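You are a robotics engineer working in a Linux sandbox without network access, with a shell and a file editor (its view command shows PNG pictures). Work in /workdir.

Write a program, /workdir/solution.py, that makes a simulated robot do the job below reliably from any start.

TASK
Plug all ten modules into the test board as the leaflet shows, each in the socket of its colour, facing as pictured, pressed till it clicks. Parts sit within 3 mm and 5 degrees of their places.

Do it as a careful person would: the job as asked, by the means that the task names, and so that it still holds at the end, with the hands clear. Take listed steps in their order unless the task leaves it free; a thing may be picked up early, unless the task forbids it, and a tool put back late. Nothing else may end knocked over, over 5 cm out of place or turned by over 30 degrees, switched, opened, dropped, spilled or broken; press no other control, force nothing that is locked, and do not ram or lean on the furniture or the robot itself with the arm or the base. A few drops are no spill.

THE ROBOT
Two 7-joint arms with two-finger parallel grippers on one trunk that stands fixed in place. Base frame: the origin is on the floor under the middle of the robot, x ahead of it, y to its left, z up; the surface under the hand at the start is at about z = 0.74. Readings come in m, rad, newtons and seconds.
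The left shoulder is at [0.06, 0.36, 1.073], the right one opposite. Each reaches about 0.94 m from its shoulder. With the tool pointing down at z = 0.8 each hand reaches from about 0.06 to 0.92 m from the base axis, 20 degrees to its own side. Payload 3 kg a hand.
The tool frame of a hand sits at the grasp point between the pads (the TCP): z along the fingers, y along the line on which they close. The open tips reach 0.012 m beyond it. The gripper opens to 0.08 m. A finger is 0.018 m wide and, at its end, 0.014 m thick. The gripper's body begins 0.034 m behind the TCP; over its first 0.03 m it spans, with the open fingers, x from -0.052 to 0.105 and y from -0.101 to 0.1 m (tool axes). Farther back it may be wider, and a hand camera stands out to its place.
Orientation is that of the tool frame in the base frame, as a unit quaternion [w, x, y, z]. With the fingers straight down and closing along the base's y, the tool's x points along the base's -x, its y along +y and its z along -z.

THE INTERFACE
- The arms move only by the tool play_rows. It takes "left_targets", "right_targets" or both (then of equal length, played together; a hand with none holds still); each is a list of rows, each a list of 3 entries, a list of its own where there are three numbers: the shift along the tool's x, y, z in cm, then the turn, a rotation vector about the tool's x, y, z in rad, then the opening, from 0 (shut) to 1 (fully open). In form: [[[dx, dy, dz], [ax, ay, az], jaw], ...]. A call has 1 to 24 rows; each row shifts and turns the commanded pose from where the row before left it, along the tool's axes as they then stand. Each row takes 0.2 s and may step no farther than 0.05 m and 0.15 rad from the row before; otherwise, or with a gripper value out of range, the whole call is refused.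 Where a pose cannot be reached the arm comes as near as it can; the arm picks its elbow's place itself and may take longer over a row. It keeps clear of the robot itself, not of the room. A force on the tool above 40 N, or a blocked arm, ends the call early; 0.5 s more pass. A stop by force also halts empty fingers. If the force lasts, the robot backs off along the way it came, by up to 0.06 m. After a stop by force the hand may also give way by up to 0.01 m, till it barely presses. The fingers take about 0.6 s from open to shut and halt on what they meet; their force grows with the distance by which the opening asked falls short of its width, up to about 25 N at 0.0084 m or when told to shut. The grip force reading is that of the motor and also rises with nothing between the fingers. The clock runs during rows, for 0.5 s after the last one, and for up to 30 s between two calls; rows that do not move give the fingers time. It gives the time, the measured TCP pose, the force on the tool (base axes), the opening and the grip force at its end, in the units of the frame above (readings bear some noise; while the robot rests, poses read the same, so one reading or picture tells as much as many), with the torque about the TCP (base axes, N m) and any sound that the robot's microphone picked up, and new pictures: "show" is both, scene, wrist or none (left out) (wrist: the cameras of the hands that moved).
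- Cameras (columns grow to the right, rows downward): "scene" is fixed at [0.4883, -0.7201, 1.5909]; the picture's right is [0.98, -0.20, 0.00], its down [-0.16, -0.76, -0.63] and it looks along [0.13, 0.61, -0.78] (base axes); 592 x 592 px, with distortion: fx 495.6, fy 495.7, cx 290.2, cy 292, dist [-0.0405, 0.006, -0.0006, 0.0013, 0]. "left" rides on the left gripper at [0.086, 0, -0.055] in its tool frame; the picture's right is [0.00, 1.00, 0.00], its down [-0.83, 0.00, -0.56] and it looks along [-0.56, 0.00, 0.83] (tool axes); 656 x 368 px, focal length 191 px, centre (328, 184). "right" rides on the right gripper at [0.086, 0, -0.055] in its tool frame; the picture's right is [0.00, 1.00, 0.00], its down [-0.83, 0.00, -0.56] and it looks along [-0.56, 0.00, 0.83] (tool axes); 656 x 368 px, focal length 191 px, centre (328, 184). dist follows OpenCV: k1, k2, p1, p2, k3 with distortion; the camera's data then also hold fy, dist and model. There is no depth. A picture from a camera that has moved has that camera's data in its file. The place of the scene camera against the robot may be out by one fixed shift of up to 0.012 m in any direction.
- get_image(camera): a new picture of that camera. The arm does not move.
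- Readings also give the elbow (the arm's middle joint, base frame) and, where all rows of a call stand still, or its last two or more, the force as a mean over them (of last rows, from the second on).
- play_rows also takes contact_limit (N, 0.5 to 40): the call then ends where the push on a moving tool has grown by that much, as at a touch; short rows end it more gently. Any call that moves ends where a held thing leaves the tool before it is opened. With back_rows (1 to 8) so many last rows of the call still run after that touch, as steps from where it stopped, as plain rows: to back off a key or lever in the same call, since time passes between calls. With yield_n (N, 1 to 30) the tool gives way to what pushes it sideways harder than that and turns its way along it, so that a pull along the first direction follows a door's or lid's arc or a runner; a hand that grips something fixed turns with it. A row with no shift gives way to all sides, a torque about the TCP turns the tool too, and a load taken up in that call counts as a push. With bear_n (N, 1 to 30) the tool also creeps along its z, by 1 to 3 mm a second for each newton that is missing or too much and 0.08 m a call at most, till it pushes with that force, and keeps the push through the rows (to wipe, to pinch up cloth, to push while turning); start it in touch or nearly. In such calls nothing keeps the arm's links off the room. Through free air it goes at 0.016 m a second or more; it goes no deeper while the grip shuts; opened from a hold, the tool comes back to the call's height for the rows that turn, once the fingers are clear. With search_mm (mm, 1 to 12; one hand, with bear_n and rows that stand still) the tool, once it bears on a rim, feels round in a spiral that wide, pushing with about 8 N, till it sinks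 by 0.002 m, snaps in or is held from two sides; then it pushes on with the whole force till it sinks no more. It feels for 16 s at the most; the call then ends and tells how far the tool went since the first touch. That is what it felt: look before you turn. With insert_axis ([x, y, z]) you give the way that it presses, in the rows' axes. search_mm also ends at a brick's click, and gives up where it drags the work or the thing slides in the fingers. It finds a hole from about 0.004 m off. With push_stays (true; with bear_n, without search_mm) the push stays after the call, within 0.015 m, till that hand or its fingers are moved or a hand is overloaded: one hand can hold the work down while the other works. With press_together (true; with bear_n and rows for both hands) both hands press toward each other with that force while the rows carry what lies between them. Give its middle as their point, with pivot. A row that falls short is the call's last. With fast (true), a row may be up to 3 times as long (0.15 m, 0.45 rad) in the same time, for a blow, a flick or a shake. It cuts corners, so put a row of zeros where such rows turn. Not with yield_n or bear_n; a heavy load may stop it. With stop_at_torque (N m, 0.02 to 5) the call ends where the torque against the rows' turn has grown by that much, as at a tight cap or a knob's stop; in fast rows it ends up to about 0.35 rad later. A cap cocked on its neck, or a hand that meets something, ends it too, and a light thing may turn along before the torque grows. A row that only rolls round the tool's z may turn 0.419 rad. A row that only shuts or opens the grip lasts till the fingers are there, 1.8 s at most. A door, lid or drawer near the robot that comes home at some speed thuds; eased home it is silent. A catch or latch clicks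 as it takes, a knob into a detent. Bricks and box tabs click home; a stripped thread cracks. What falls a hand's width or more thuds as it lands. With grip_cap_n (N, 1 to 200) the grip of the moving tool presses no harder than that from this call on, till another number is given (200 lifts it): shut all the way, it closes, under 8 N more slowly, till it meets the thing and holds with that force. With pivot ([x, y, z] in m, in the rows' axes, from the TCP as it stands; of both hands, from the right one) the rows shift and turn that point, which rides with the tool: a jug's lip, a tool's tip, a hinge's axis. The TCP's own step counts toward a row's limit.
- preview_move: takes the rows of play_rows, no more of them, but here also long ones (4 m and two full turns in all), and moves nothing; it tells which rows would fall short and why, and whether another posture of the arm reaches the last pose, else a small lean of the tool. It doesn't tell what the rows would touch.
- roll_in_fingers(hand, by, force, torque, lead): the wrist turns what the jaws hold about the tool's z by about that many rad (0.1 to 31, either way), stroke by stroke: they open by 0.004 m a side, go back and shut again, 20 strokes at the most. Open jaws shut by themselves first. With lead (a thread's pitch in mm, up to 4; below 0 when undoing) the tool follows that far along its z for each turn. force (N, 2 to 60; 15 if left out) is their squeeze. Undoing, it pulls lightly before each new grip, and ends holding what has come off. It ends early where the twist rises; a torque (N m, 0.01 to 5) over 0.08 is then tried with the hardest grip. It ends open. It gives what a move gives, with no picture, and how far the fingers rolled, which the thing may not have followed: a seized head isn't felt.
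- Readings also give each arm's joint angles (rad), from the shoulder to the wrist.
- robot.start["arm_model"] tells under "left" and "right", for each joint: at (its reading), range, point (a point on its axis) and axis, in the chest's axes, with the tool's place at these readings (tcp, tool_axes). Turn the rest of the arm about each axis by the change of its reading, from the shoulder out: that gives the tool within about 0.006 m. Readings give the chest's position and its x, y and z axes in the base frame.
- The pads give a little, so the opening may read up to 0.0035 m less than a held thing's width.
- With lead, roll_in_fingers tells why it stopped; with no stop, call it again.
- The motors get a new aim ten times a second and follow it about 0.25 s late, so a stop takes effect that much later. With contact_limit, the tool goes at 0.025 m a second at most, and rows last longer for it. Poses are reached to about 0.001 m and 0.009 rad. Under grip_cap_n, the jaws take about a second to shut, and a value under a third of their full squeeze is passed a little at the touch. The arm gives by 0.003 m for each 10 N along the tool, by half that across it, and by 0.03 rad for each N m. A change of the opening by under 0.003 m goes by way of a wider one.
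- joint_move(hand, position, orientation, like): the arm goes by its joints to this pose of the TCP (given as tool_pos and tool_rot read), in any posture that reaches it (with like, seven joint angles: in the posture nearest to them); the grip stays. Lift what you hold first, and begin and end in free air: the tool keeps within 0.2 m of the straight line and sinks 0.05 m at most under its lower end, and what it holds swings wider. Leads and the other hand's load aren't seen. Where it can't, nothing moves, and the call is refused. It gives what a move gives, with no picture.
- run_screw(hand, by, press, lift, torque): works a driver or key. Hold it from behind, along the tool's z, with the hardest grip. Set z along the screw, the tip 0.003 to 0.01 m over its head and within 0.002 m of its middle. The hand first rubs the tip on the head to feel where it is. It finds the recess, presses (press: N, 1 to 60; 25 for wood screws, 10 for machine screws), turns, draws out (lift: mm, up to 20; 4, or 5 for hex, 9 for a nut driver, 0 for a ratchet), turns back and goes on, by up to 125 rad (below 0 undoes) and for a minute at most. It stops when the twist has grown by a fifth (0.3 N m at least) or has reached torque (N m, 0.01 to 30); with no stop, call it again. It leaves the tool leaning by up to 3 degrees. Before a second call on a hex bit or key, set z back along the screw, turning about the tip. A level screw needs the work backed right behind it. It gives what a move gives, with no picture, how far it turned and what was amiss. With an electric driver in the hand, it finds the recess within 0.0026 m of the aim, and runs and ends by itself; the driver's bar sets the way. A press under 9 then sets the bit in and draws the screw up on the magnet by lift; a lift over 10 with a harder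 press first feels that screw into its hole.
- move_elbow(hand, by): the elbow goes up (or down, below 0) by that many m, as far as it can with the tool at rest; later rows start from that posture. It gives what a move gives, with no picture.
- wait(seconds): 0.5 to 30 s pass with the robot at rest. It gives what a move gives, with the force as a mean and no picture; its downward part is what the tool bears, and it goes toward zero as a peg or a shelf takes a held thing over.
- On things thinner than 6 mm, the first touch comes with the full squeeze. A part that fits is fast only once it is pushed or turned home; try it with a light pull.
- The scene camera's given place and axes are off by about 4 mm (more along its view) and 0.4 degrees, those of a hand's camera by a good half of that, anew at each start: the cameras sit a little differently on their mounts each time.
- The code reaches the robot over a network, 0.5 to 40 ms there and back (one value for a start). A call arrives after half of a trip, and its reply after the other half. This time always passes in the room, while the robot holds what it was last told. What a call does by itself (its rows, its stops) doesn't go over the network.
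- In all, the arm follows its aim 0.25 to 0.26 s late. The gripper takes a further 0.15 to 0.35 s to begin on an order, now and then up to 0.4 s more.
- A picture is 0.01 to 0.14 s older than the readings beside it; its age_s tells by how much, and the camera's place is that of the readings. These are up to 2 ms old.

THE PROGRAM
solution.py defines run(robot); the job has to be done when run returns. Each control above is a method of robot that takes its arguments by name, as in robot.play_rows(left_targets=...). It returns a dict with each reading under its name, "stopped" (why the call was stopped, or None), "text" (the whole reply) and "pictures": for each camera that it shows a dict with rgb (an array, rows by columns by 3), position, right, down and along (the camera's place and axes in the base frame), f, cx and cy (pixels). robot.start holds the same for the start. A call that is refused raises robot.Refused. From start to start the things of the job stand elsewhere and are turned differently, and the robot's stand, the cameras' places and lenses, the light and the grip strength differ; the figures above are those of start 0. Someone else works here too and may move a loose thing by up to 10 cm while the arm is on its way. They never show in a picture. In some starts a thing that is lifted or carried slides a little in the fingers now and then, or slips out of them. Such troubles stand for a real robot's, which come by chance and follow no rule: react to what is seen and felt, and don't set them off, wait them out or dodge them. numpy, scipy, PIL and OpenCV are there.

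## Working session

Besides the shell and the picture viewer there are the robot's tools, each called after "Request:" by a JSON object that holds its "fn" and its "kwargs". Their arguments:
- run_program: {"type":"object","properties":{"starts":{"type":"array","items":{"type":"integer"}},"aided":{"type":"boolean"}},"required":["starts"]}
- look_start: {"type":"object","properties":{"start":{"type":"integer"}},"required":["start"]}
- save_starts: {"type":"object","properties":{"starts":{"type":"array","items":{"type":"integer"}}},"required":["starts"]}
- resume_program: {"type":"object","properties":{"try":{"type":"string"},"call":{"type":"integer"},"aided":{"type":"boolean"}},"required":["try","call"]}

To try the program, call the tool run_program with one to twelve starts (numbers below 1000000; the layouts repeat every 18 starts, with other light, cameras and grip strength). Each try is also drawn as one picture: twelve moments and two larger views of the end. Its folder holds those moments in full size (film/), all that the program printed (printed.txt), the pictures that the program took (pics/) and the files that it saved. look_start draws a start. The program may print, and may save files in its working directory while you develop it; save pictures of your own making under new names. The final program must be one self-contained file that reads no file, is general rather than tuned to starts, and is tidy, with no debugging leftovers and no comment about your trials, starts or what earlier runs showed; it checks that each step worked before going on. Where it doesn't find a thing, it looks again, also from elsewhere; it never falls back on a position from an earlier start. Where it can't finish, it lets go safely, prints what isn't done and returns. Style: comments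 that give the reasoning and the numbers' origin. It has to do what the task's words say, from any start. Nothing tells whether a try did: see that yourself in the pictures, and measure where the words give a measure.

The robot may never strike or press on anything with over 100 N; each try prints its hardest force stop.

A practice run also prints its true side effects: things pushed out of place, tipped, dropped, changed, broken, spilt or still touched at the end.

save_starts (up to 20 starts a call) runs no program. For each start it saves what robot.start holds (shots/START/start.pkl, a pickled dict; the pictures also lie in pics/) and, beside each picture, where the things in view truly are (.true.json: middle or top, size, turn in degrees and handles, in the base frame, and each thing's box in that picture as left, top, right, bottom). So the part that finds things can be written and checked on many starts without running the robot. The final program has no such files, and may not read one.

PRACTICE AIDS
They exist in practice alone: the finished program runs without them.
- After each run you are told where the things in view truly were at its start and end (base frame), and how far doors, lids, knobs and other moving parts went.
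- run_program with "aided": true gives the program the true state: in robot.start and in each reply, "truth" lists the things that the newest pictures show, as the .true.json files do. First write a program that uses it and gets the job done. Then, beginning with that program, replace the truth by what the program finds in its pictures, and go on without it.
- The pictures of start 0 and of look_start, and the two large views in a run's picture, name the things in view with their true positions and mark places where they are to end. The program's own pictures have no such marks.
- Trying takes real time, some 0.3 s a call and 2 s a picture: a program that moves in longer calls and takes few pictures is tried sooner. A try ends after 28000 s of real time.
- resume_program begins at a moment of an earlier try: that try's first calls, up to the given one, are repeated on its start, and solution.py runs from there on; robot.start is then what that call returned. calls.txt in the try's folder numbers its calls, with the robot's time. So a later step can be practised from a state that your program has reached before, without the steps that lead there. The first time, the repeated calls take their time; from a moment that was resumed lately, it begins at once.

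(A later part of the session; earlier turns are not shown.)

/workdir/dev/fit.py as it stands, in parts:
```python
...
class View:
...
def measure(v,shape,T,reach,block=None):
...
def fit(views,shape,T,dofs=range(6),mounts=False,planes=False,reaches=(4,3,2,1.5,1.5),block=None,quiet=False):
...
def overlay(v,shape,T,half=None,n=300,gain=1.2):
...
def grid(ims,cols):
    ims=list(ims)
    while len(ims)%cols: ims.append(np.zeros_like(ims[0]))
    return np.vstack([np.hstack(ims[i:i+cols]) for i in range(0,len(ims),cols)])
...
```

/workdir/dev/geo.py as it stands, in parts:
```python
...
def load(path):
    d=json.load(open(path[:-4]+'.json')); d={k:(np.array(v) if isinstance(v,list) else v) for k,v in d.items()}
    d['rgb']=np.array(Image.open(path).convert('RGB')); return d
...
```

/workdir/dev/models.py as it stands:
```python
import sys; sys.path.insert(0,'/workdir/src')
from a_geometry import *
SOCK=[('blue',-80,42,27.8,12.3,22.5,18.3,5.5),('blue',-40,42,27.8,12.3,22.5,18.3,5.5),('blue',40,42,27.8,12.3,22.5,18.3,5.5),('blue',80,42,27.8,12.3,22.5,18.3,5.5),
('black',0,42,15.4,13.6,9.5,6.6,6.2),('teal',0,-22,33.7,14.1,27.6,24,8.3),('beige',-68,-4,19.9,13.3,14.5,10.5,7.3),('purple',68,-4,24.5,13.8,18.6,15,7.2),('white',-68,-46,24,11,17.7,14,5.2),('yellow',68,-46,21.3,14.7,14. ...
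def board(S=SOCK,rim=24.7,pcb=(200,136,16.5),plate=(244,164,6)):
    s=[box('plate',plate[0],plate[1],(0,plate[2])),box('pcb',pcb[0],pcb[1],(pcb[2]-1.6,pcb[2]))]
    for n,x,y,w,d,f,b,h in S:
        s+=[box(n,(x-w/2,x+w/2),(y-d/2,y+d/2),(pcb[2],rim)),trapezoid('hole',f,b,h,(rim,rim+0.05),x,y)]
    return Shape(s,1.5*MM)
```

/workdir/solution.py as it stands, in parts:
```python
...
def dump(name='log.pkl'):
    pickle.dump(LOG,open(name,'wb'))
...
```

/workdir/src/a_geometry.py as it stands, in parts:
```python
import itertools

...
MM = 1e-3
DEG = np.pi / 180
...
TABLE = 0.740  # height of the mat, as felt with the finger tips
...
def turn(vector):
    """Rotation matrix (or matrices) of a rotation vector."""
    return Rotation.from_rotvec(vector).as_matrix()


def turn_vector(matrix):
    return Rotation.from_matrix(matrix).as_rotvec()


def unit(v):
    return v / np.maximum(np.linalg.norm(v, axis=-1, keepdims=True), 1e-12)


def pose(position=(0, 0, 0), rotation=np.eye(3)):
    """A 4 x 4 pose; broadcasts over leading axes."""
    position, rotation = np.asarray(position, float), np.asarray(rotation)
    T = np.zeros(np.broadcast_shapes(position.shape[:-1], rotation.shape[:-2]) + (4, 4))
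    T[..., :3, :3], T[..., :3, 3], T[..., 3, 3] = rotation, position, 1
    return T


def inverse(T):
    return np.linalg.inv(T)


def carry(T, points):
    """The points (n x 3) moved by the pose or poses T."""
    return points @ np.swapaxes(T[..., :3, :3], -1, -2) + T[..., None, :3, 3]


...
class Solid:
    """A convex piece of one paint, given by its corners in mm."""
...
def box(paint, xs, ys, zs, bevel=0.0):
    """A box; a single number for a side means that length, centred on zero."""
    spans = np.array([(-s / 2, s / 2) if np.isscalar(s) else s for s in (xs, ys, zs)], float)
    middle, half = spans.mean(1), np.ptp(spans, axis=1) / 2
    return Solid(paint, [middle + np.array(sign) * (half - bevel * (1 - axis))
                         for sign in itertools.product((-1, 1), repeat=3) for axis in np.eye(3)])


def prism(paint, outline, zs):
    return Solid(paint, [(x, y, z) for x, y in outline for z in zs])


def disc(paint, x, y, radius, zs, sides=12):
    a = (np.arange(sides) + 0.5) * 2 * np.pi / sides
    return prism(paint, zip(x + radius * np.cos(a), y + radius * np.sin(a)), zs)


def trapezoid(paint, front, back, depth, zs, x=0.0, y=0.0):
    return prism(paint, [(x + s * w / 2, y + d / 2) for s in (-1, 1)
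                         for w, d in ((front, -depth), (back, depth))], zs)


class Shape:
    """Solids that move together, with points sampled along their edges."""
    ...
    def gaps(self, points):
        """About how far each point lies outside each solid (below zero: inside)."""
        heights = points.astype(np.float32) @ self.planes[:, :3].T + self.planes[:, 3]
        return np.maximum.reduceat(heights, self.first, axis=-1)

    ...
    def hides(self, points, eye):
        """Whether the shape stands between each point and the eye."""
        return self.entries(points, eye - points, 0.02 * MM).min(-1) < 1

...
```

View /workdir/v.png

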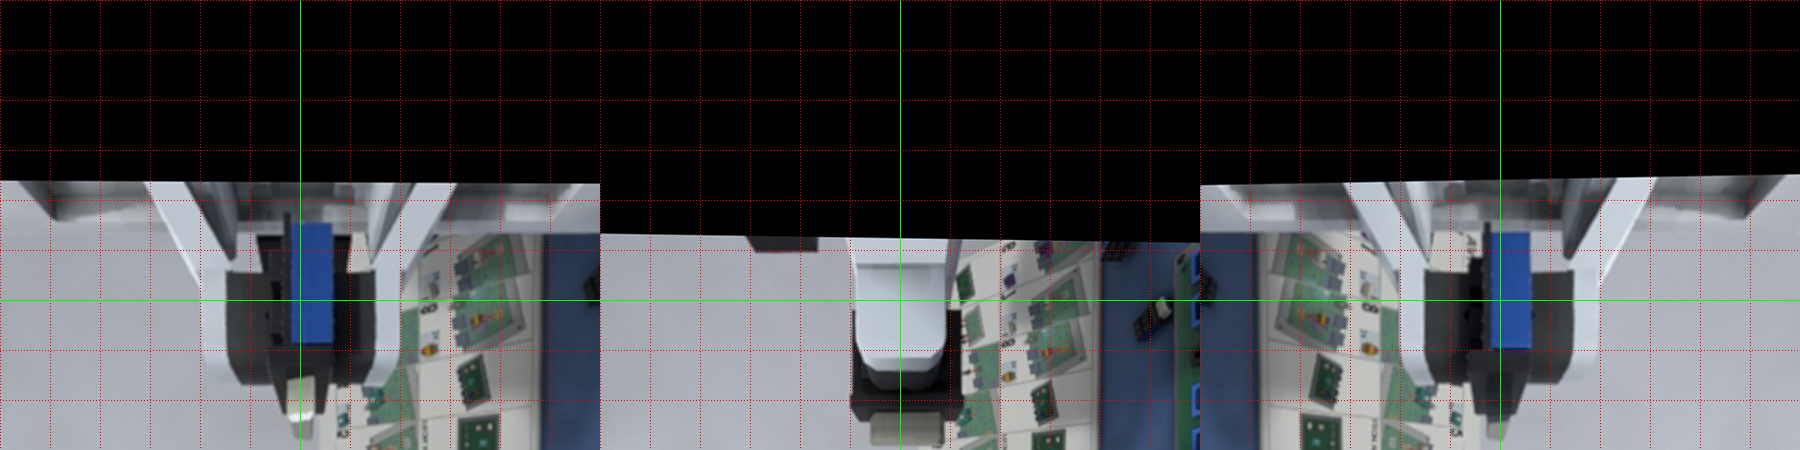

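```bash
cd /workdir; df -h . | tail -1; ls runs/009_start29/pics | head -8; ls runs/009_start29/pics | wc -l; cat runs/009_start29/pics/$(ls runs/009_start29/pics | grep json | sed -n 8p) | head -c 600; echo; du -sh runs/*; grep -h -i -m6 "short\|reach" runs/*/printed.txt | cut -c1-400 | head -12; grep -l -i leaf shots/*/pics/*.true.json | wc -l; python3 - <<'E'
import json,glob
n=set()
for f in glob.glob('/workdir/shots/*/pics/*.true.json'):
    d=json.load(open(f))
    for t in d['things']: n.add((t['name'],tuple(t['size'])))
print(n, d.keys())
E
```

```text
/dev/vda        252G  1.8G   80G   3% /
000_left.json
000_left.png
000_right.json
000_right.png
000_scene.json
000_scene.png
002_left.json
002_left.png
232
{"position": [0.6574, 0.1109, 0.9103], "right": [0.0033, 1.0, 0.0008], "down": [0.9696, -0.0034, 0.2445], "along": [0.2445, -0.0001, -0.9696], "f": 191.3, "cx": 328.0, "cy": 184.0, "age_s": 0.044}
1.1M	runs/002_start1
17M	runs/004_start9
14M	runs/005_start11
130M	runs/006_start11
45M	runs/007_start11
4.3M	runs/008_start29
118M	runs/009_start29
{'stopped': None, 'text': 'left hand would fall short: row 1, 2 (row 1: the arm is stretched; short by 0.125 m and 0.0 rad; no clear posture reaches the last pose from here)', 'left hand would fall short': 'row 1, 2 (row 1: the arm is stretched; short by 0.125 m and 0.0 rad; no clear posture reaches the last pose from here)', 'pictures': {}}
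{'stopped': None, 'text': 'every row is in reach', 'every row is in reach': '', 'pictures': {}}
{'stopped': None, 'text': 'every row is in reach', 'every row is in reach': '', 'pictures': {}}
12
{('beige satellite module', (0.026, 0.026, 0.022)), ('module holder', (0.18, 0.25, 0.016)), ('blue speed module', (0.03, 0.012, 0.036)), ('leaflet', (0.42, 0.193, 0.265)), ('yellow power plug', (0.021, 0.012, 0.036)), ('white radio module', (0.028, 0.014, 0.037)), ('teal flight module', (0.036, 0.036, 0.028)), ('purple video module', (0.032, 0.022, 0.024)), ('black filter module', (0.016, 0.014, 0.036)), ('speed module holder', (0.175, 0.18, 0.016))} dict_keys(['time_s', 'things'])
```

```bash
cd /workdir/dev; cat > mods.py <<'E'
from models import *
def pin(f,b,d): return trapezoid('pin',f,b,d,(0,9))
def loop():
    a=np.radians([0,45,90,135,180]); path=[(4.5,25,0)]+[(4.5*np.cos(t),29.6+4.5*np.sin(t),t) for t in a]+[(-4.5,25,np.pi)]
    ring=lambda x,z,t:[(x+2*np.cos(u)*np.cos(t),2*np.sin(u),z+2*np.cos(u)*np.sin(t)) for u in np.arange(8)*np.pi/4+np.pi/8]
    return [Solid('red',ring(*p)+ring(*q)) for p,q in zip(path,path[1:])]
M={
'blue':[pin(22,18,5),box('black',30,12,(9,11)),box('black',30,(1,2.6),(11,36)),box('blue',28,(-6,1),(13,35))]+[box('chip',(x-2.8,x+2.8),(2.6,5),(z-3.5,z+3.5)) for x in(-9,0,9) for z in (19,29)],
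'black':[pin(9,6,6),box('black',16,14,(9,12)),disc('black',0,0,6.6,(12,35.5)),disc('white',0,0,5.2,(35.5,36)),box('white',3.6,(-6.7,-6),(14,34))],
'teal':[pin(27,23.5,8),box('teal',36,36,(9,28),1.5),prism('white',[(-8,1.6),(8,1.6),(0,12)],(28,28.2)),box('white',6.3,(-6.4,1.6),(28,28.2))]+[disc('black',a*13.2,b*13.2,1.8,(28,28.2),8) for a in(-1,1) for b in (-1,1)],
'beige':[pin(14,10,7),box('metal',26,26,(9,16)),box('beige',24,24,(16,22),0.7),box('patch',17,17,(22,22.1)),disc('dot',0,-2.6,1.3,(22.1,22.5),8)],
'purple':[pin(18,14.5,6.8),box('purple',32,22,(9,20)),box('purple',(-16,6),21.6,(20,24)),disc('gold',11.3,0,3,(20,24))],
'white':[pin(17,13.5,5),box('white',28,14,(9,24),1),disc('gold',9.5,0,2.4,(24,26.5),6),disc('black',9.5,0,1.5,(26.5,37),8)],
'yellow':[pin(14.5,11,8),box('yellow',21,12,(9,25),1)]+loop(),
}
S={k:Shape(v,0.8*MM) for k,v in M.items()}
E
cat > fitunder.py <<'E'
from fit import *
from mods import *
L=pickle.load(open('../runs/009_start29/log.pkl','rb'))
m={'left':pose(np.array([-0.53,-0.44,0.78])*MM,turn(np.radians([-0.13,-0.28,-0.12]))),'right':pose(np.array([1.07,0.71,-2.1])*MM,turn(np.radians([-0.07,0.18,0.04])))}
def tool(r,s):
    q=r[s+'_tool_rot']; return pose(r[s+'_tool_pos'],Rotation.from_quat(q[1:]+q[:1]).as_matrix())
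ims=[]
for n in ('blue','teal','beige','purple','white','yellow'):
    vs=[]
    for r in L:
        if r['tag']==n or r['tag']==n+' held':
            h='right' if r['tag']==n else 'left'
            v=View(r['pictures'][h],h,m); v.given=inverse(tool(r,'left'))@v.given; v.limit=238 if h=='right' else 330; vs.append(v)
    F=Shape([box('f',18,s,(-30,12.2)) for s in [(-20-w,-w) for w in [np.ptp(S[n].corners[:,1])*500]]+[(w,w+20) for w in [np.ptp(S[n].corners[:,1])*500]]])
    block=lambda v,P:F.hides(P,v.T[:3,3])
    best=[]
    for R in (np.diag([-1.,1,-1]),np.diag([1.,-1,-1])):
        for z in (19,22,25):
            T=fit(vs,S[n],pose((0,0,z*MM),R),reaches=(8,6,4,3,2,2),block=block,quiet=True)
            best.append((sum((lambda o:(o[5]*np.exp(-o[4]**2)).sum())(measure(v,S[n],T,2,block)) for v in vs),T))
    T=max(best,key=lambda b:b[0])[1]; print('==',n,[int(b[0]) for b in best])
    fit(vs,S[n],T,reaches=(2.5,),block=block,planes=True)
    ims+=[overlay(vs[i],S[n],T,n=300) for i in (0,1,2,3,4,9)]
Image.fromarray(grid(ims,6)).save('../v.png')
E
python3 fitunder.py
```

```text
== blue [468, 805, 823, 764, 1168, 1157]
n 3545 w 0.66 med 0.469 pos [ 1.06 -0.61 24.15] rot [-179.06   -1.2     0.73]
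  0 pin  -x~d-0.40 -y=-3.17 -z=0.60 +z=9.13 +y=2.14 +x~d-0.21
  1 black  -x=-14.79 -y=-6.07 -z=8.36 +z=11.27 +y=5.57 +x=14.88
  2 black  -x=-14.53 -y=1.20 +y=2.71 +x=14.94
  3 blue  -x=-14.09 -y=-6.30 -z=12.64 +z=34.79 +y=1.22 +x=13.90
  4 chip  -x=-11.75 +y=5.21
  5 chip  +y=5.47
  7 chip  +y=5.00
  8 chip  -y=2.74 -z=15.55 +y=5.23 +x=11.54
  9 chip  -y=2.85 -z=25.43 +y=5.35 +x=11.56
== teal [1029, 1029, 1010, 1081, 1064, 1075]
n 3283 w 0.67 med 0.533 pos [ 0.35 -0.22 23.61] rot [-1.7879e+02  9.0000e-02 -2.1300e+00]
  0 pin  -x~d-0.05 -y=-3.97 -z=0.62 +z=8.64 +y=4.16 +x~d-0.12
  1 teal  -x=-17.53 -y=-17.77 +y=17.51 +x=17.49
  2 white  -y=1.85
  3 white  +z=27.79
  4 black  dr=-0.09
  5 black  dr=-0.06
  6 black  dr=0.01
  7 black  dr=-0.05
== beige [637, 714, 713, 592, 639, 650]
n 2841 w 0.52 med 0.73 pos [ 0.55  0.14 23.08] rot [ -1.32 179.06   1.3 ]
  0 pin  -x~d0.05 -y=-3.34 -z=-0.08 +z=8.70 +y=3.53 +x~d-0.28
  1 metal  -x=-12.99 -y=-12.97 -z=8.97 +z=15.99 +y=12.92 +x=12.85
  2 beige  -y=-12.38
  3 patch  -y=-9.13 +y=8.99
  4 dot  dr=0.01
== purple [933, 932, 934, 792, 792, 793]
n 2720 w 0.64 med 0.643 pos [1.270e+00 2.000e-02 2.209e+01] rot [ -1.37 179.46   0.93]
  0 pin  -x~d0.12 -y=-3.26 -z=0.32 +z=8.82 +y=3.34 +x~d-0.13
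  1 purple  -x=-15.91 -y=-10.92 -z=9.06 +z=20.12 +y=10.91 +x=15.73
  2 purple  -x=-16.00 -y=-10.90 +z=23.86 +y=10.67
  3 gold  +x=14.37 dr=-0.02
== white [295, 323, 548, 309, 315, 482]
n 1991 w 0.59 med 0.579 pos [ 0.58 -0.04 29.9 ] rot [-2.7400e+00  1.7975e+02 -2.0000e-02]
  0 pin  -x~d0.07 -y=-2.39 -z=0.90 +z=9.06 +y=2.15 +x~d-0.13
  1 white  -x=-13.85 -y=-7.04 +y=7.05 +x=13.99
  3 black  -y=-1.25 +y=1.64 dr=0.07
== yellow [593, 595, 595, 525, 554, 556]
n 1711 w 0.68 med 0.621 pos [ 1.31 -0.23 23.29] rot [ -3.01 179.34   2.63]
  0 pin  -x~d0.04 -y=-4.31 -z=0.50 +z=9.12 +y=3.93 +x~d-0.06
  1 yellow  -x=-9.93 -y=-5.99 +y=5.82 +x=10.23
  2 red  -y=-1.60 dr=-0.04
  7 red  -y=-1.79 dr=0.02
```

View /workdir/v.png

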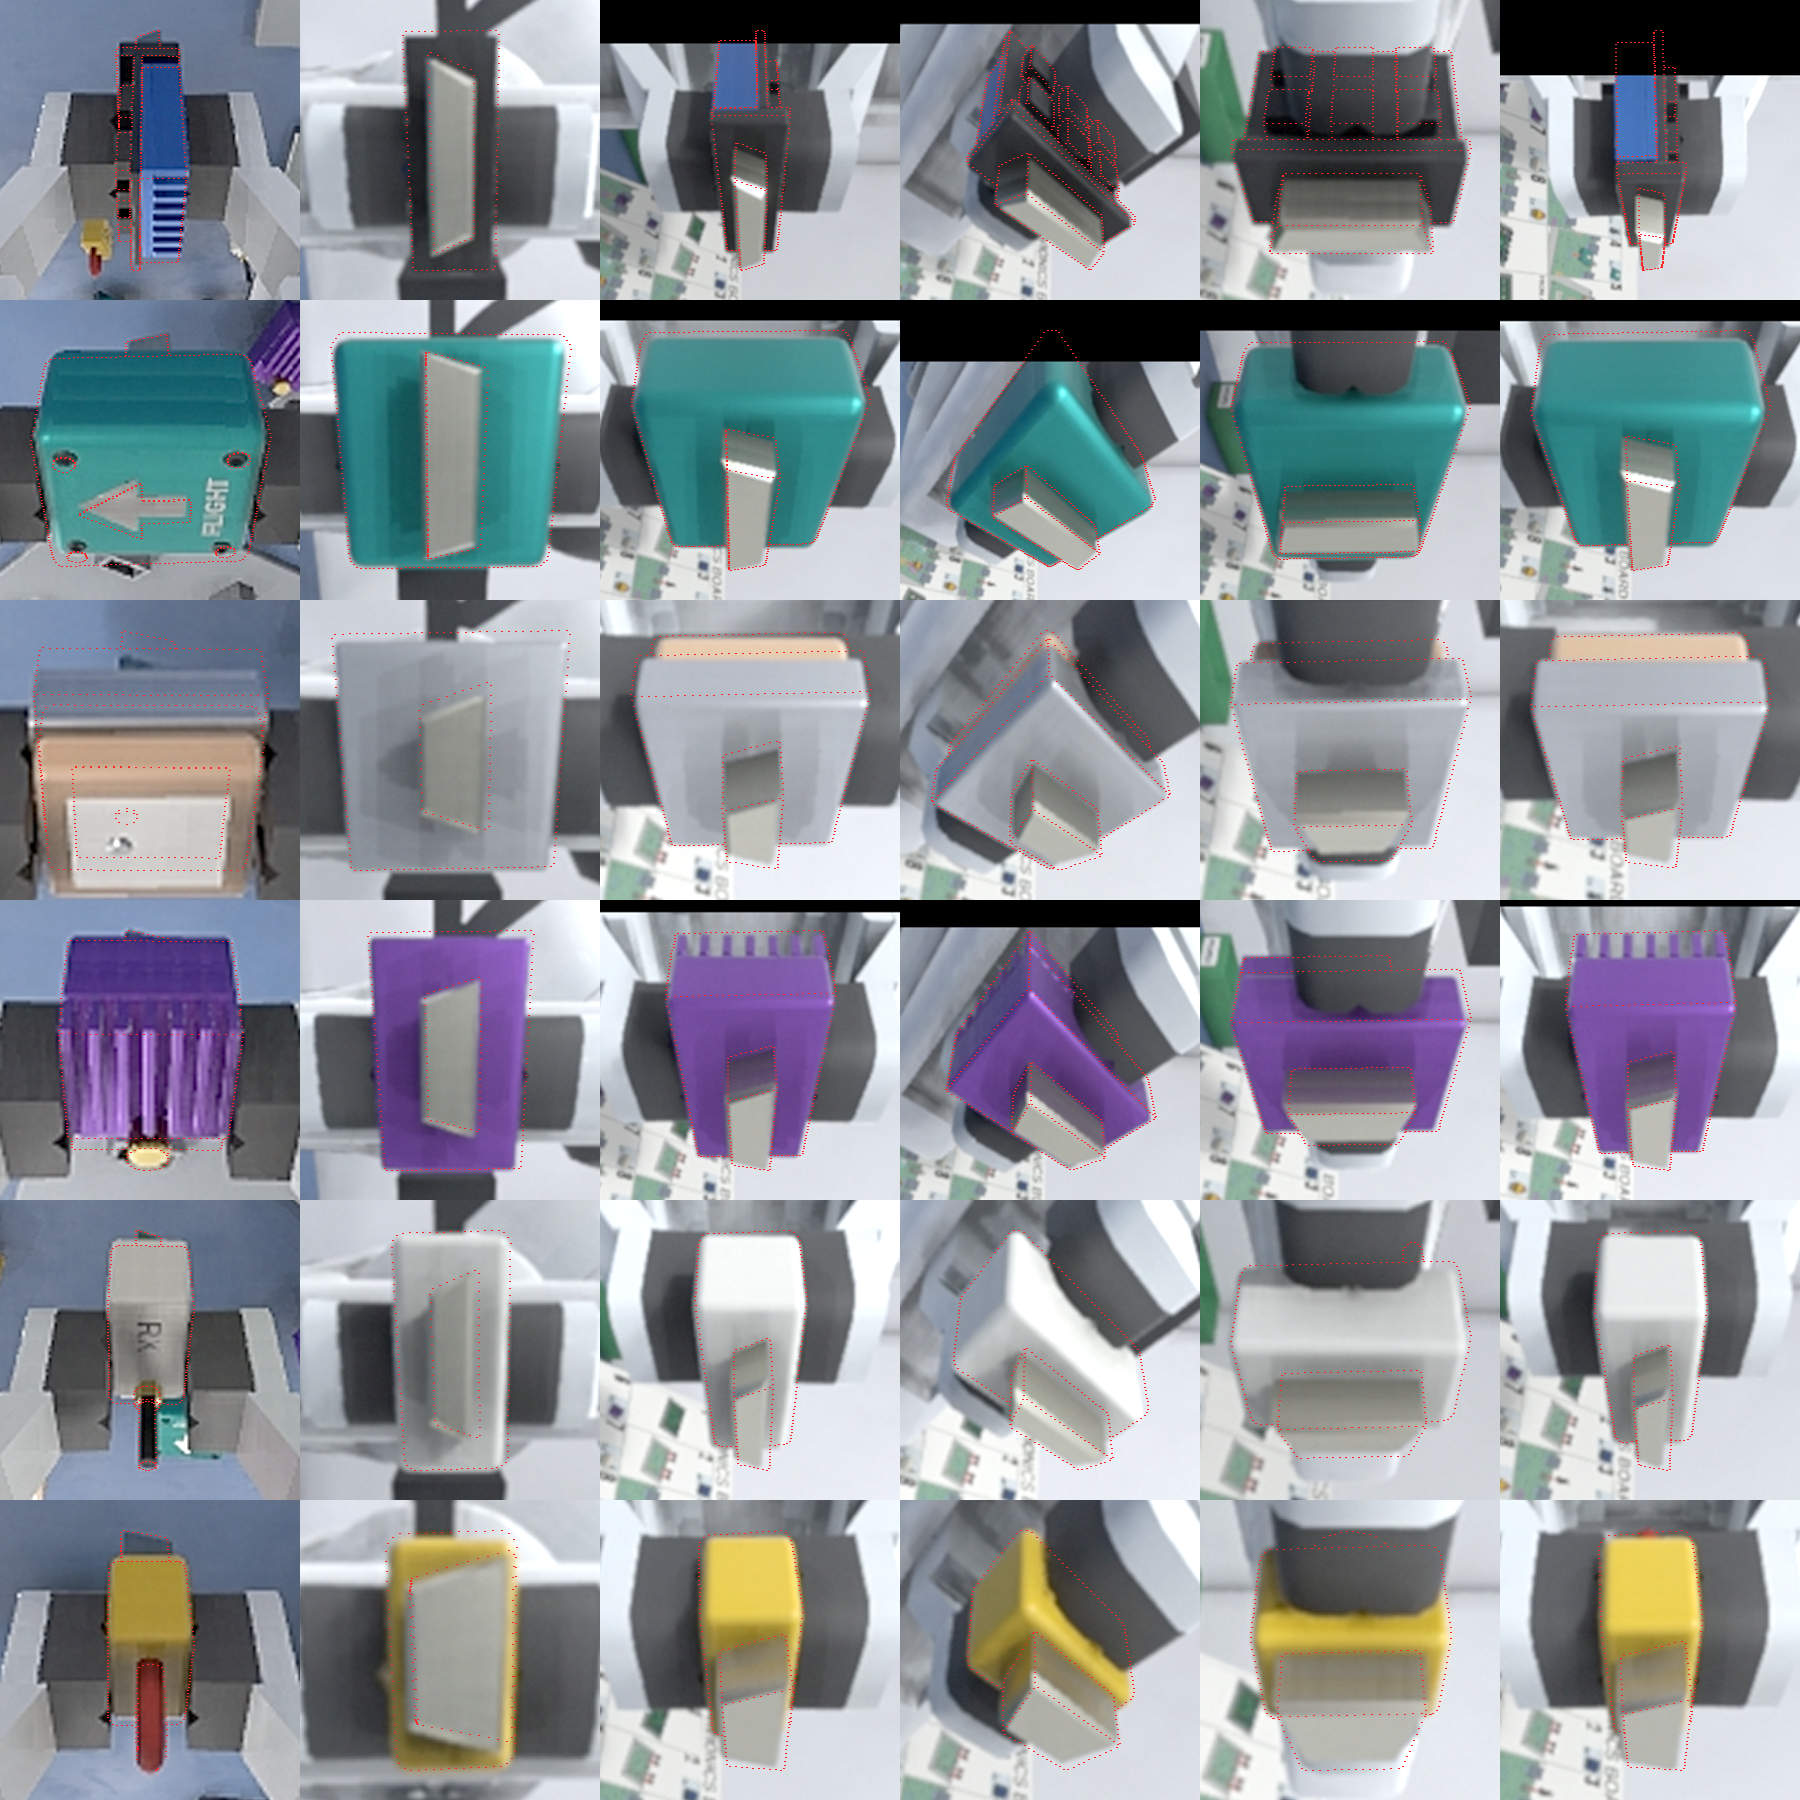

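```bash
cd /workdir; cat > src/b_models.py <<'E'

# -------------------------------------------------------------------- models
# Sizes are in mm, measured by fitting edges to hand camera pictures. A module's frame lies in
# the middle of its pin's foot, and when it is plugged its axes are the board's: x to the
# right, y away from the robot. Pins and sockets are trapezoids with the wide side in front.

def wire_loop():
    """The red loop on the power plug: five bends of a wire 4 mm thick."""
    bends = [(25, 0)] + [(29.6, a) for a in np.radians([0, 45, 90, 135, 180])] + [(25, np.pi)]
    u = np.radians(np.arange(22.5, 360, 45))
    radius = 4.5 + 2 * np.cos(u)
    rings = [np.stack([radius * np.cos(a), 2 * np.sin(u), z + radius * np.sin(a)], 1)
             for z, a in bends]
    return [Solid("red", np.vstack(pair)) for pair in zip(rings, rings[1:])]


class Kind:
    """A kind of module: its looks, the part that can be gripped and its sockets."""

    def __init__(self, name, pin, body, sockets, housing, solids):
        self.name, self.pin, self.sockets, self.housing = name, pin, sockets, housing
        self.shape = Shape([trapezoid("pin", *pin, (0, 9))] + solids)
        width, depth, bottom, top = body
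        self.body = np.array([[-width / 2, -depth / 2, bottom], [width / 2, depth / 2, top]]) * MM
        self.middle = self.body.mean(0)


# In the leaflet's order. The features stand where the leaflet has them.
KINDS = [
    Kind("blue", (22, 18, 5), (30, 12, 9, 36), [(-80, 42), (-40, 42), (40, 42), (80, 42)],
         (27.7, 12.3),
         [box("black", 30, 12, (9, 11)), box("black", 30, (1, 2.6), (11, 36)),
          box("blue", 28, (-6, 1), (13, 35))]
         + [box("black", (x - 2.8, x + 2.8), (2.6, 5), (z - 3.5, z + 3.5))
            for x in (-9, 0, 9) for z in (19, 29)]),
    Kind("black", (9, 6, 6), (13.2, 13.2, 12, 36), [(0, 42)], (15.4, 13.6),
         [box("black", 16, 14, (9, 12)), disc("black", 0, 0, 6.6, (12, 35.5)),
          disc("white", 0, 0, 5.2, (35.5, 36)), box("white", 3.6, (-6.7, -6), (14, 34))]),
    Kind("teal", (27, 23.5, 8), (36, 36, 9, 28), [(0, -22.3)], (33.7, 14.1),
         [box("teal", 36, 36, (9, 28), 1.5), box("white", 6.3, (-6.4, 1.6), (28, 28.2)),
          prism("white", [(-8, 1.6), (8, 1.6), (0, 12)], (28, 28.2))]
         + [disc("black", x, y, 1.8, (28, 28.2), 8) for x in (-13.2, 13.2) for y in (-13.2, 13.2)]),
    Kind("beige", (14, 10, 7), (26, 26, 9, 22), [(-68, -3.6)], (19.9, 13.3),
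         [box("metal", 26, 26, (9, 16)), box("beige", 24, 24, (16, 22), 0.7),
          box("white", 17, 17, (22, 22.1)), disc("dot", 0, -2.6, 1.3, (22.1, 22.5), 8)]),
    Kind("purple", (18, 14.5, 6.8), (32, 22, 9, 24), [(68, -3.7)], (24.4, 13.7),
         [box("purple", 32, 22, (9, 20)), box("purple", (-16, 6), 21.6, (20, 24)),
          disc("gold", 11.3, 0, 3, (20, 24))]),
    Kind("white", (17, 13.5, 4.8), (28, 14, 9, 24), [(-68, -46.3)], (24, 11),
         [box("white", 28, 14, (9, 24), 1), disc("gold", 9.5, 0, 2.4, (24, 26.5), 6),
          disc("black", 9.5, 0, 1.5, (26.5, 37), 8)]),
    Kind("yellow", (14.5, 11, 8), (21, 12, 9, 25), [(68, -46.3)], (21.2, 14.6),
         [box("yellow", 21, 12, (9, 25), 1)] + wire_loop()),
]

SEAT, RIM = 16.3 * MM, 24.6 * MM  # over the table: a plugged module's foot, a socket's rim


def board_shape():
    solids = [box("grey", 243, 163.4, (0, 5.8)), box("green", 200, 136, (14.4, 16))]
    for kind in KINDS:
        (w, d), (front, back, depth) = kind.housing, kind.pin
        for x, y in kind.sockets:
            solids += [box(kind.name, (x - w / 2, x + w / 2), (y - d / 2, y + d / 2), (16, 24.6)),
                       trapezoid("hole", front + 0.5, back + 0.4, depth + 0.4, (24.6, 24.7), x, y)]
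    return Shape(solids, 2 * MM)


BOARD = board_shape()
HOLDERS = [Shape([box("grey", *size, (0, 6))], 3 * MM) for size in ((175, 180), (180, 250))]
# The leaflet leans back by 30 degrees; its frame lies under the middle of its lower edge.
LEAFLET = Shape([Solid("paper", [(x, y, z) for x in (-210, 210)
                                 for y, z in ((0, 0), (0, 5), (150, 265), (193, 0))])], 5 * MM)


@functools.lru_cache(None)
def hand_shape(inner, outer):
    """The hand with its fingers anywhere between two openings (mm), in the tool's frame."""
    solids = [Solid("hand", [(x, y, z) for y in (-101, 101)
                             for x, z in ((-32, -34), (32, -34), (-52, -42), (-52, -90), (45, -90))]),
              Solid("hand", [(x, y, z) for y in (-25, 25)
                             for x, z in ((30, -40), (70, -46), (99, -51), (106, -64), (30, -100))]),
              disc("hand", 0, 0, 62, (-260, -90), 8)]
    for side in (-1, 1):
        near, far = side * inner / 2, side * (outer / 2 + 14.5)
        solids += [Solid("hand", [(s * x, y, z) for s in (-1, 1) for y in (near, far)
                                  for x, z in ((6.5, 12.3), (9.2, 9), (9.2, -6))]),
                   Solid("hand", [(s * x, y, z) for s in (-1, 1) for x, y, z in (
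                       (9.5, near + side * 9, -4), (9.5, far, -4),
                       (13, near + side * 9, -34), (13, far + side * 18, -34))])]
    return Shape(solids, 3 * MM)
E
sed -i 's/^import itertools/import functools\nimport itertools/' src/a_geometry.py
cat > src/d_hand.py <<'E'

# ---------------------------------------------------------------------- arms

DOWN = np.diag([-1.0, 1.0, -1.0])  # the tool pointing down, its camera on the robot's side
LENS = pose((0.086, 0, -0.055), unit(np.array([[0, 1, 0], [-0.829, 0, -0.559], [-0.559, 0, 0.829]])).T)
OPEN = 80  # mm
CRUISE = TABLE + 70 * MM  # plugged modules stand 53 mm high


class Setback(Exception):
    """A step did not go as planned; look again and plan anew."""


def attitude(yaw, lean=(0, 0, 0)):
    return turn(lean) @ turn(np.multiply.outer(yaw, Z)) @ DOWN


def lean_of(T):
    """The level rotation vector that tips the tool from straight down to how it points."""
    return unit(np.cross(-Z, T[..., :3, 2])) * np.arccos(np.clip(-T[..., 2, 2], -1, 1))[..., None]


def near_angle(angle, to):
    return (angle - to + np.pi) % (2 * np.pi) - np.pi + to


def raised(T, by):
    return pose(T[..., :3, 3] + np.multiply.outer(by, Z), T[..., :3, :3])


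def glide(stations):
    """Poses through stations (place, lean, yaw), easing at each, within the limits of a row."""
    steps = []
    for a, b in zip(stations, stations[1:]):
        d = b - a
        size = max(np.linalg.norm(d[:3]) / 0.047, (np.linalg.norm(d[3:6]) + abs(d[6])) / 0.14)
        t = np.linspace(0, 1, int(1.5 * size + 1.999) if size < 1e-3 else int(1.5 * size) + 2)[1:]
        steps += list(a + np.outer(t * t * (3 - 2 * t), d))
    steps = np.array(steps or stations[-1:])
    return pose(steps[:, :3], attitude(steps[:, 6], steps[:, 3:6]))


class Hand:
    """One arm with its gripper and camera."""

    def __init__(self, robot, side):
        self.robot, self.side, self.reply = robot, side, robot.start
        self.sign = 1 if side == "left" else -1
        model = robot.start["arm_model"][side]
        self.shoulder = np.add(robot.start["chest position"], model["point"][0])
        self.mid_roll = np.mean(model["range"][6])
        self.mount = np.eye(4)  # how the camera really sits, in its nominal frame
        self.opening = OPEN
        self.width = None  # of what it holds
        self.home = pose((0.36, 0.5 * self.sign, 1.02), DOWN)

    def read(self, name):
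        return np.array(self.reply[f"{self.side}_{name}"])

    @property
    def pose(self):
        rotation = Rotation.from_quat(np.roll(self.read("tool_rot"), -1))
        return pose(self.read("tool_pos"), rotation.as_matrix())

    def reach(self, T):
        """The arm's spare length at these poses, and about how its last joint would stand.

        From the arm model: the wrist lies 207 mm up the tool and 88 mm to the side of it, and
        at most 719 mm from the shoulder.
        """
        x, z = T[..., :3, 0], T[..., :3, 2]
        back = self.shoulder - (T[..., :3, 3] - 0.207 * z)
        side = unit(back - z * (back * z).sum(-1, keepdims=True))
        roll = self.sign * np.arctan2((np.cross(x, side) * z).sum(-1), (x * side).sum(-1))
        return 0.719 - np.linalg.norm(back - 0.088 * side, axis=-1), near_angle(roll, self.mid_roll)

    def strain(self, T):
        """Zero for easy poses, one at the arm's limits, infinite beyond them."""
        spare, roll = self.reach(T)
        twist = abs(roll - self.mid_roll)
        strain = np.clip(1 - spare / 0.04, 0, None) + np.clip((twist - 2.2) / 0.6, 0, None)
        return np.where((spare < 0) | (twist > 2.8), np.inf, strain)

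    def station(self, T, roll=None):
        """A pose as place, lean and yaw, with the yaw wound the way that the wrist can turn."""
        lean = lean_of(T)
        flat = turn(-lean) @ T[:3, :3] @ DOWN
        out = T[:3, 3] - 0.207 * T[:3, 2] - self.shoulder
        wound = np.arctan2(out[1], out[0]) + self.sign * (self.reach(T)[1] if roll is None else roll)
        return np.r_[T[:3, 3], lean, near_angle(np.arctan2(flat[1, 0], flat[0, 0]), wound)]

    def here(self):
        return self.station(self.pose, self.read("joint angles")[6])

    def rows(self, poses):
        poses = np.concatenate([[self.pose], poses])
        return [[(step[:3, 3] * 100).tolist(), turn_vector(step[:3, :3]).tolist(), self.opening / OPEN]
                for step in inverse(poses[:-1]) @ poses[1:]]

    def play(self, poses=(), rest=2, show="none", **options):
        """Runs through the poses, then rests for some rows. Tells why it stopped, if it did."""
        rows = self.rows(poses) if len(poses) else []
        rows += [[[0, 0, 0], [0, 0, 0], self.opening / OPEN]] * rest
        while rows:
            part, rows = rows[:24], rows[24:]
            self.reply = self.robot.play_rows(**{self.side + "_targets": part}, **options,
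                                              show="none" if rows else show)
            if self.width and self.read("gripper_width") < self.width / 2:
                raise Setback("the module has left the fingers")
            if self.reply["stopped"]:
                return self.reply["stopped"]

    def line(self, goal):
        start = self.here()
        end = self.station(goal)
        end[6] = near_angle(end[6], start[6])
        return glide([start, end])

    def settle(self, goal):
        """The arm stops up to 2 mm beside its aim; a small further move takes most of that out."""
        for _ in range(3):
            error = inverse(self.pose) @ goal
            shift, angle = np.linalg.norm(error[:3, 3]), np.linalg.norm(turn_vector(error[:3, :3]))
            if shift < 0.6 * MM and angle < 0.45 * DEG:
                return
            if shift > 15 * MM or angle > 6 * DEG or self.play(self.line(goal), rest=3):
                raise Setback("the arm did not get to its place")

    def can_play(self, poses):
        picked = poses[np.unique(np.linspace(0, len(poses) - 1, 24).round().astype(int))]
        reply = self.robot.preview_move(**{self.side + "_targets": self.rows(picked)})
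        return "every row is in reach" in reply["text"]
E
cat > dev/collect_main.py <<'E'

import pickle
def route(hand, goal):
    H=hand_shape(OPEN,OPEN).corners
    up=lambda T: raised(T, max(0, CRUISE-carry(T,H)[:,2].min()))
    a=hand.here(); b=hand.station(goal)
    a2=a.copy(); a2[:3]=up(hand.pose)[:3,3]; b2=b.copy(); b2[:3]=up(goal)[:3,3]
    for pull in (0,0.06,0.12,0.2):
        via=[s-np.r_[min(pull,max(0,s[0]-0.55)),np.zeros(6)] for s in (a2,b2)] if pull else []
        P=glide([a,a2]+via+[b2,b])
        P=raised(P,np.maximum(0,TABLE+0.06-carry(P,H)[...,2].min(1)))
        if hand.reach(P)[0].min()>0 and safe(P).all(): break
    return P
LEAF=[None]
def safe(P):
    H=hand_shape(OPEN,OPEN).points[::5]
    return LEAFLET.gaps(carry(inverse(LEAF[0])@P,H)).min((-1,-2))>0.02
LOG=[]
def shoot(hand,goal,tag):
    st=hand.play(route(hand,goal),rest=4,show='wrist')
    r=hand.reply; p=dict(r['pictures'][hand.side]); rgb=p['rgb']; p['rgb']=cv2.imencode('.png',rgb)[1].tobytes()
    e=inverse(hand.pose)@goal; e=(np.linalg.norm(e[:3,3])*1e3,np.degrees(np.linalg.norm(turn_vector(e[:3,:3]))))
    if st or e[0]>10 or e[1]>3: print('!!',tag,hand.side,st,np.round(e,1),goal[:3,3].round(3),hand.read('joint angles'),np.round(hand.reach(goal),2))
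    LOG.append(dict(tag=tag,side=hand.side,pic=p,pose=hand.pose,goal=goal,truth=r.get('truth'),joints=hand.read('joint angles'),t=r['t']))
    return r['pictures'][hand.side]
def viewpoint(hand,target,seen):
    leans=[(0,0,0)]+[(l*np.cos(a),l*np.sin(a),0) for l in (20*DEG,40*DEG) for a in np.arange(8)*np.pi/4]
    R=np.concatenate([attitude(np.arange(24)*15*DEG,l) for l in leans])
    az,ze=[g.ravel() for g in np.meshgrid(np.arange(12)*30*DEG,np.radians([25,40,52]))]
    D=np.stack([np.sin(ze)*np.cos(az),np.sin(ze)*np.sin(az),np.cos(ze)],1)
    q=-D@(R@LENS[:3,:3])
    i,j=np.nonzero((q[...,2]>0.7)&(q[...,1]/q[...,2]<0.12)&(q[...,1]/q[...,2]>-0.65))
    R,D,q=R[i],D[j],q[i,j]
    T=pose(target+D*0.145-R@LENS[:3,3],R)
    low=carry(T,hand_shape(OPEN,OPEN).corners)[...,2].min(1)
    lift=np.maximum(0,TABLE+0.062-low)/D[:,2]
    T[:,:3,3]+=D*lift[:,None]
    spare,roll=hand.reach(T)
    cost=hand.strain(T)+0.15*abs(roll-hand.read('joint angles')[6])+0.6*np.linalg.norm(lean_of(T),axis=1)+(1-q[:,2])+lift*10+abs(D[:,2]-0.77)
    for s in seen: cost+=2*np.clip(D@s,0,1)**3
    for k in np.argsort(cost)[:3000]:
        if np.isfinite(cost[k]) and safe(T[k:k+1])[0] and not LEAFLET.hides(carry(inverse(LEAF[0]),target[None]),carry(inverse(LEAF[0]),(target+D[k]*0.145)[None])[0])[0]: return cost[k],T[k],D[k]
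    return np.inf,None,None
def run(robot):
    hands=[Hand(robot,s) for s in ('left','right')]
    LEAF[0]=pose((0.84,0,TABLE),turn(-Z*np.pi/2))
    pics=[]
    for h in hands: h.play(route(h,h.home))
    for h in hands:
        for x,y,yaw in ((0.36,0.42,0),(0.36,0.14,0),(0.6,0.14,0),(0.6,0.42,0),(0.8,0.42,180),(0.8,0.14,180)):
            R=attitude(yaw*DEG); pics.append(shoot(h,pose(np.array([x,y*h.sign,TABLE+0.23])-R@LENS[:3,3],R),'survey'))
        h.play(route(h,h.home))
    th={}
    for l in LOG:
        t=l['truth']; t=t['things'] if isinstance(t,dict) else t
        for a in t: th[(a['name'],tuple(a['centre']))]=a
    for a in th.values():
        if a['name']=='leaflet':
            R=turn(Z*a['yaw']*DEG); 
            if R[0,1]<0: R=R@turn(Z*np.pi)
            LEAF[0]=pose(np.r_[a['centre'][:2],TABLE]-R[:,1]*0.0965,R)
    gx,gy=np.meshgrid(np.arange(0.4,0.85,0.004),np.arange(-0.5,0.5,0.004)); G=np.stack([gx,gy,gx*0+0.756],-1); n=gx*0; g=gx*0
    for p in pics:
        d=G-p['position']; z=d@p['along']; u=p['cx']+p['f']*(d@p['right'])/z; v=p['cy']+p['f']*(d@p['down'])/z
        ok=(z>0.05)&(u>0)&(u<655)&(v>0)&(v<236); c=cv2.remap(p['rgb'],u.astype(np.float32),v.astype(np.float32),cv2.INTER_LINEAR).astype(float)+5
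        n+=ok; g+=ok&(c[...,1]>1.3*c[...,0])&(c[...,1]>1.12*c[...,2])
    m=cv2.blur((g/np.maximum(n,1)),(34,50)); k=np.unravel_index(m.argmax(),m.shape); B=G[k]; print('board',B.round(3),len(th))
    for h in hands:
        for yaw,lean in ((0,25),(70,0),(-90,0),(-170,20)):
            R=attitude(yaw*DEG*h.sign)@turn(Y*lean*DEG)
            T=pose(B+Z*0.13+R[:,0]*[1,1,0]*(0.06-0.002*lean)-R@LENS[:3,3],R)
            while h.reach(T)[0]<0.02 or not safe(T[None])[0]: T[:3,3]+=0.01*unit(h.shoulder-T[:3,3])
            shoot(h,T,'board')
        for a in th.values():
            if 'holder' in a['name'] or a['name']=='leaflet' or (a['centre'][1]>0)!=(h.sign>0): continue
            seen=[]
            for _ in range(3):
                c,T,D=viewpoint(h,np.array(a['centre']),seen)
                if T is None: print('no view',a); break
                seen.append(D); shoot(h,T,(a['name'],tuple(a['centre'])))
        h.play(route(h,h.home))
    pickle.dump(dict(log=LOG,things=list(th.values()),start={k:v for k,v in robot.start.items() if k!='pictures'}),open('data.pkl','wb'))
E
cat src/a_geometry.py src/b_models.py src/d_hand.py dev/collect_main.py > solution.py; python3 - <<'E'
import sys; sys.path.insert(0,'/workdir')
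import pickle, time
t=time.time()
from solution import *
print(time.time()-t)
class R: start=pickle.load(open('/workdir/shots/0/start.pkl','rb'))
for s in ('left','right'):
    h=Hand(R,s); print(h.reach(h.pose),h.read('joint angles')[6],h.here())
    T=pose((0.6,0.1*h.sign,0.9),attitude(0.)@turn(Y*25*DEG)); print(carry(T,LENS[None,:3,3])-T[:3,3])
    p=R.start['pictures'][s]; print((inverse(h.pose)@pose(p['position'],np.stack([p['right'],p['down'],p['along']],1))).round(4))
    LEAF[0]=pose((0.84,0,TABLE),turn(-Z*np.pi/2))
    t=time.time(); print(viewpoint(h,np.array([0.9,0.3*h.sign,0.75]),[]),time.time()-t); print(len(route(h,T)))
E
```

```text
0.47720837593078613
(np.float64(0.2232982232961782), np.float64(0.36921669301343574)) 0.377 [ 5.87600000e-01  1.55800000e-01  9.97900000e-01  0.00000000e+00
 -0.00000000e+00  0.00000000e+00 -2.22044605e-16]
[[-0.05469847  0.          0.0861921 ]]
[[-8.000e-04 -8.281e-01 -5.607e-01  8.600e-02]
 [ 1.000e+00 -1.000e-04 -1.300e-03 -5.000e-04]
 [ 1.000e-03 -5.607e-01  8.281e-01 -5.460e-02]
 [ 0.000e+00  0.000e+00  0.000e+00  1.000e+00]]
(np.float64(0.3601549891690187), array([[-6.64463024e-01, -6.64463024e-01,  3.42020143e-01,
         8.82750725e-01],
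       [-7.07106781e-01,  7.07106781e-01, -6.28280811e-17,
         3.60811183e-01],
       [-2.41844763e-01, -2.41844763e-01, -9.39692621e-01,
         8.30192000e-01],
       [ 0.00000000e+00,  0.00000000e+00,  0.00000000e+00,
         1.00000000e+00]]), array([-6.42787610e-01,  7.87187789e-17,  7.66044443e-01])) 0.02792048454284668
5
(np.float64(0.22496486725476245), np.float64(0.12618495987330203)) 0.129 [ 6.18000000e-01 -2.89200000e-01  1.00330000e+00  0.00000000e+00
 -0.00000000e+00  0.00000000e+00 -1.66533454e-16]
[[-0.05469847  0.          0.0861921 ]]
[[-9.000e-04 -8.280e-01 -5.607e-01  8.470e-02]
 [ 1.000e+00 -3.000e-04 -1.100e-03 -3.000e-04]
 [ 7.000e-04 -5.607e-01  8.280e-01 -5.440e-02]
 [ 0.000e+00  0.000e+00  0.000e+00  1.000e+00]]
(np.float64(0.39735498916901874), array([[-6.64463024e-01,  6.64463024e-01,  3.42020143e-01,
         8.82750725e-01],
       [ 7.07106781e-01,  7.07106781e-01, -6.28280811e-17,
        -3.60811183e-01],
       [-2.41844763e-01,  2.41844763e-01, -9.39692621e-01,
         8.30192000e-01],
       [ 0.00000000e+00,  0.00000000e+00,  0.00000000e+00,
         1.00000000e+00]]), array([-6.42787610e-01,  7.87187789e-17,  7.66044443e-01])) 0.008240938186645508
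7
```

Request:
{"fn": "run_program", "kwargs": {"starts": [108,109,124], "aided": true}}

```text
start 108: the program ran to its end; ended at 314 s after 80 calls; force stops 0; side effects: none; picture: runs/010_start108/film.png
truly, at the start (base frame, m): blue speed module middle [0.754, 0.345, 0.758], turned 143.0 degrees; blue speed module middle [0.51, -0.053, 0.758], turned 80.0 degrees; blue speed module middle [0.55, -0.118, 0.758], turned -43.0 degrees; blue speed module middle [0.85, -0.015, 0.746], turned 99.0 degrees; teal flight module middle [0.582, -0.19, 0.754], turned 22.0 degrees; beige satellite module middle [0.808, -0.035, 0.753], turned -61.0 degrees; white radio module middle [0.618, -0.125, 0.758], turned -90.0 degrees; purple video module middle [0.594, -0.51, 0.752], turned -25.0 degrees; black filter module middle [0.913, -0.347, 0.758], turned 171.0 degrees; yellow power plug middle [0.821, -0.163, 0.75], turned 175.0 degrees; module holder middle [0.715, -0.36, 0.748], turned -90.0 degrees; speed module holder middle [0.69, 0.177, 0.748], turned -90.0 degrees
truly, at the end (base frame, m): blue speed module middle [0.754, 0.345, 0.758], turned 143.0 degrees; blue speed module middle [0.51, -0.053, 0.758], turned 80.0 degrees; blue speed module middle [0.55, -0.118, 0.758], turned -43.0 degrees; blue speed module middle [0.85, -0.015, 0.746], turned 99.0 degrees; teal flight module middle [0.582, -0.19, 0.754], turned 22.0 degrees; beige satellite module middle [0.808, -0.035, 0.753], turned -61.0 degrees; white radio module middle [0.618, -0.125, 0.758], turned -90.0 degrees; purple video module middle [0.594, -0.51, 0.752], turned -25.0 degrees; black filter module middle [0.913, -0.347, 0.758], turned 171.0 degrees; yellow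 power plug middle [0.821, -0.163, 0.75], turned 175.0 degrees
board [ 0.712 -0.084  0.756] 14

start 109: the program ran to its end; ended at 330 s after 84 calls; force stops 0; side effects: none; picture: runs/010_start109/film.png
truly, at the start (base frame, m): blue speed module middle [0.577, 0.089, 0.758], turned -2.0 degrees; blue speed module middle [0.521, 0.417, 0.758], turned -165.0 degrees; blue speed module middle [0.587, 0.247, 0.758], turned -13.0 degrees; blue speed module middle [0.615, 0.148, 0.75], turned -50.0 degrees; teal flight module middle [0.58, -0.203, 0.76], turned 82.0 degrees; beige satellite module middle [0.844, 0.042, 0.751], turned -160.0 degrees; white radio module middle [0.807, -0.059, 0.758], turned -4.0 degrees; purple video module middle [0.523, 0.146, 0.752], turned 175.0 degrees; black filter module middle [0.834, -0.187, 0.758], turned 137.0 degrees; yellow power plug middle [0.518, -0.034, 0.758], turned -135.0 degrees; speed module holder middle [0.69, 0.377, 0.748], turned -90.0 degrees; module holder middle [0.636, -0.184, 0.748], turned -78.0 degrees
truly, at the end (base frame, m): blue speed module middle [0.577, 0.089, 0.758], turned -2.0 degrees; blue speed module middle [0.521, 0.417, 0.758], turned -165.0 degrees; blue speed module middle [0.587, 0.247, 0.758], turned -13.0 degrees; blue speed module middle [0.615, 0.148, 0.75], turned -50.0 degrees; teal flight module middle [0.58, -0.203, 0.76], turned 82.0 degrees; beige satellite module middle [0.859, -0.056, 0.75], turned -161.0 degrees; white radio module middle [0.807, -0.059, 0.758], turned -4.0 degrees; purple video module middle [0.523, 0.146, 0.752], turned 175.0 degrees; black filter module middle [0.834, -0.187, 0.758], turned 137.0 degrees; yellow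 power plug middle [0.518, -0.034, 0.758], turned -135.0 degrees; speed module holder middle [0.69, 0.377, 0.748], turned -90.0 degrees
board [0.712 0.112 0.756] 15

start 124: the program ran to its end; ended at 323 s after 84 calls; force stops 0; side effects: none; picture: runs/010_start124/film.png
truly, at the start (base frame, m): blue speed module middle [0.701, 0.308, 0.764], turned -92.0 degrees; blue speed module middle [0.433, 0.179, 0.758], turned 22.0 degrees; blue speed module middle [0.543, 0.265, 0.758], turned 95.0 degrees; blue speed module middle [0.54, 0.173, 0.758], turned 92.0 degrees; teal flight module middle [0.438, -0.134, 0.754], turned 121.0 degrees; beige satellite module middle [0.405, -0.23, 0.751], turned -51.0 degrees; white radio module middle [0.945, -0.271, 0.758], turned -13.0 degrees; purple video module middle [0.724, -0.134, 0.752], turned -168.0 degrees; black filter module middle [0.681, -0.352, 0.764], turned 66.0 degrees; yellow power plug middle [0.514, -0.049, 0.758], turned -12.0 degrees; module holder middle [0.674, -0.277, 0.748], turned -91.0 degrees; speed module holder middle [0.704, 0.256, 0.748], turned -77.0 degrees
truly, at the end (base frame, m): blue speed module middle [0.701, 0.308, 0.764], turned -92.0 degrees; blue speed module middle [0.433, 0.179, 0.758], turned 22.0 degrees; blue speed module middle [0.543, 0.265, 0.758], turned 95.0 degrees; blue speed module middle [0.54, 0.173, 0.758], turned 92.0 degrees; teal flight module middle [0.438, -0.134, 0.754], turned 121.0 degrees; beige satellite module middle [0.405, -0.23, 0.751], turned -51.0 degrees; white radio module middle [0.945, -0.271, 0.758], turned -13.0 degrees; purple video module middle [0.724, -0.134, 0.752], turned -168.0 degrees; black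 filter module middle [0.681, -0.352, 0.764], turned 66.0 degrees; yellow power plug middle [0.514, -0.049, 0.758], turned -12.0 degrees
board [0.664 0.012 0.756] 15
```

```bash
cd /workdir; ls runs
```

```text
002_start1
004_start9
005_start11
006_start11
007_start11
008_start29
009_start29
010_start108
010_start109
010_start124
```

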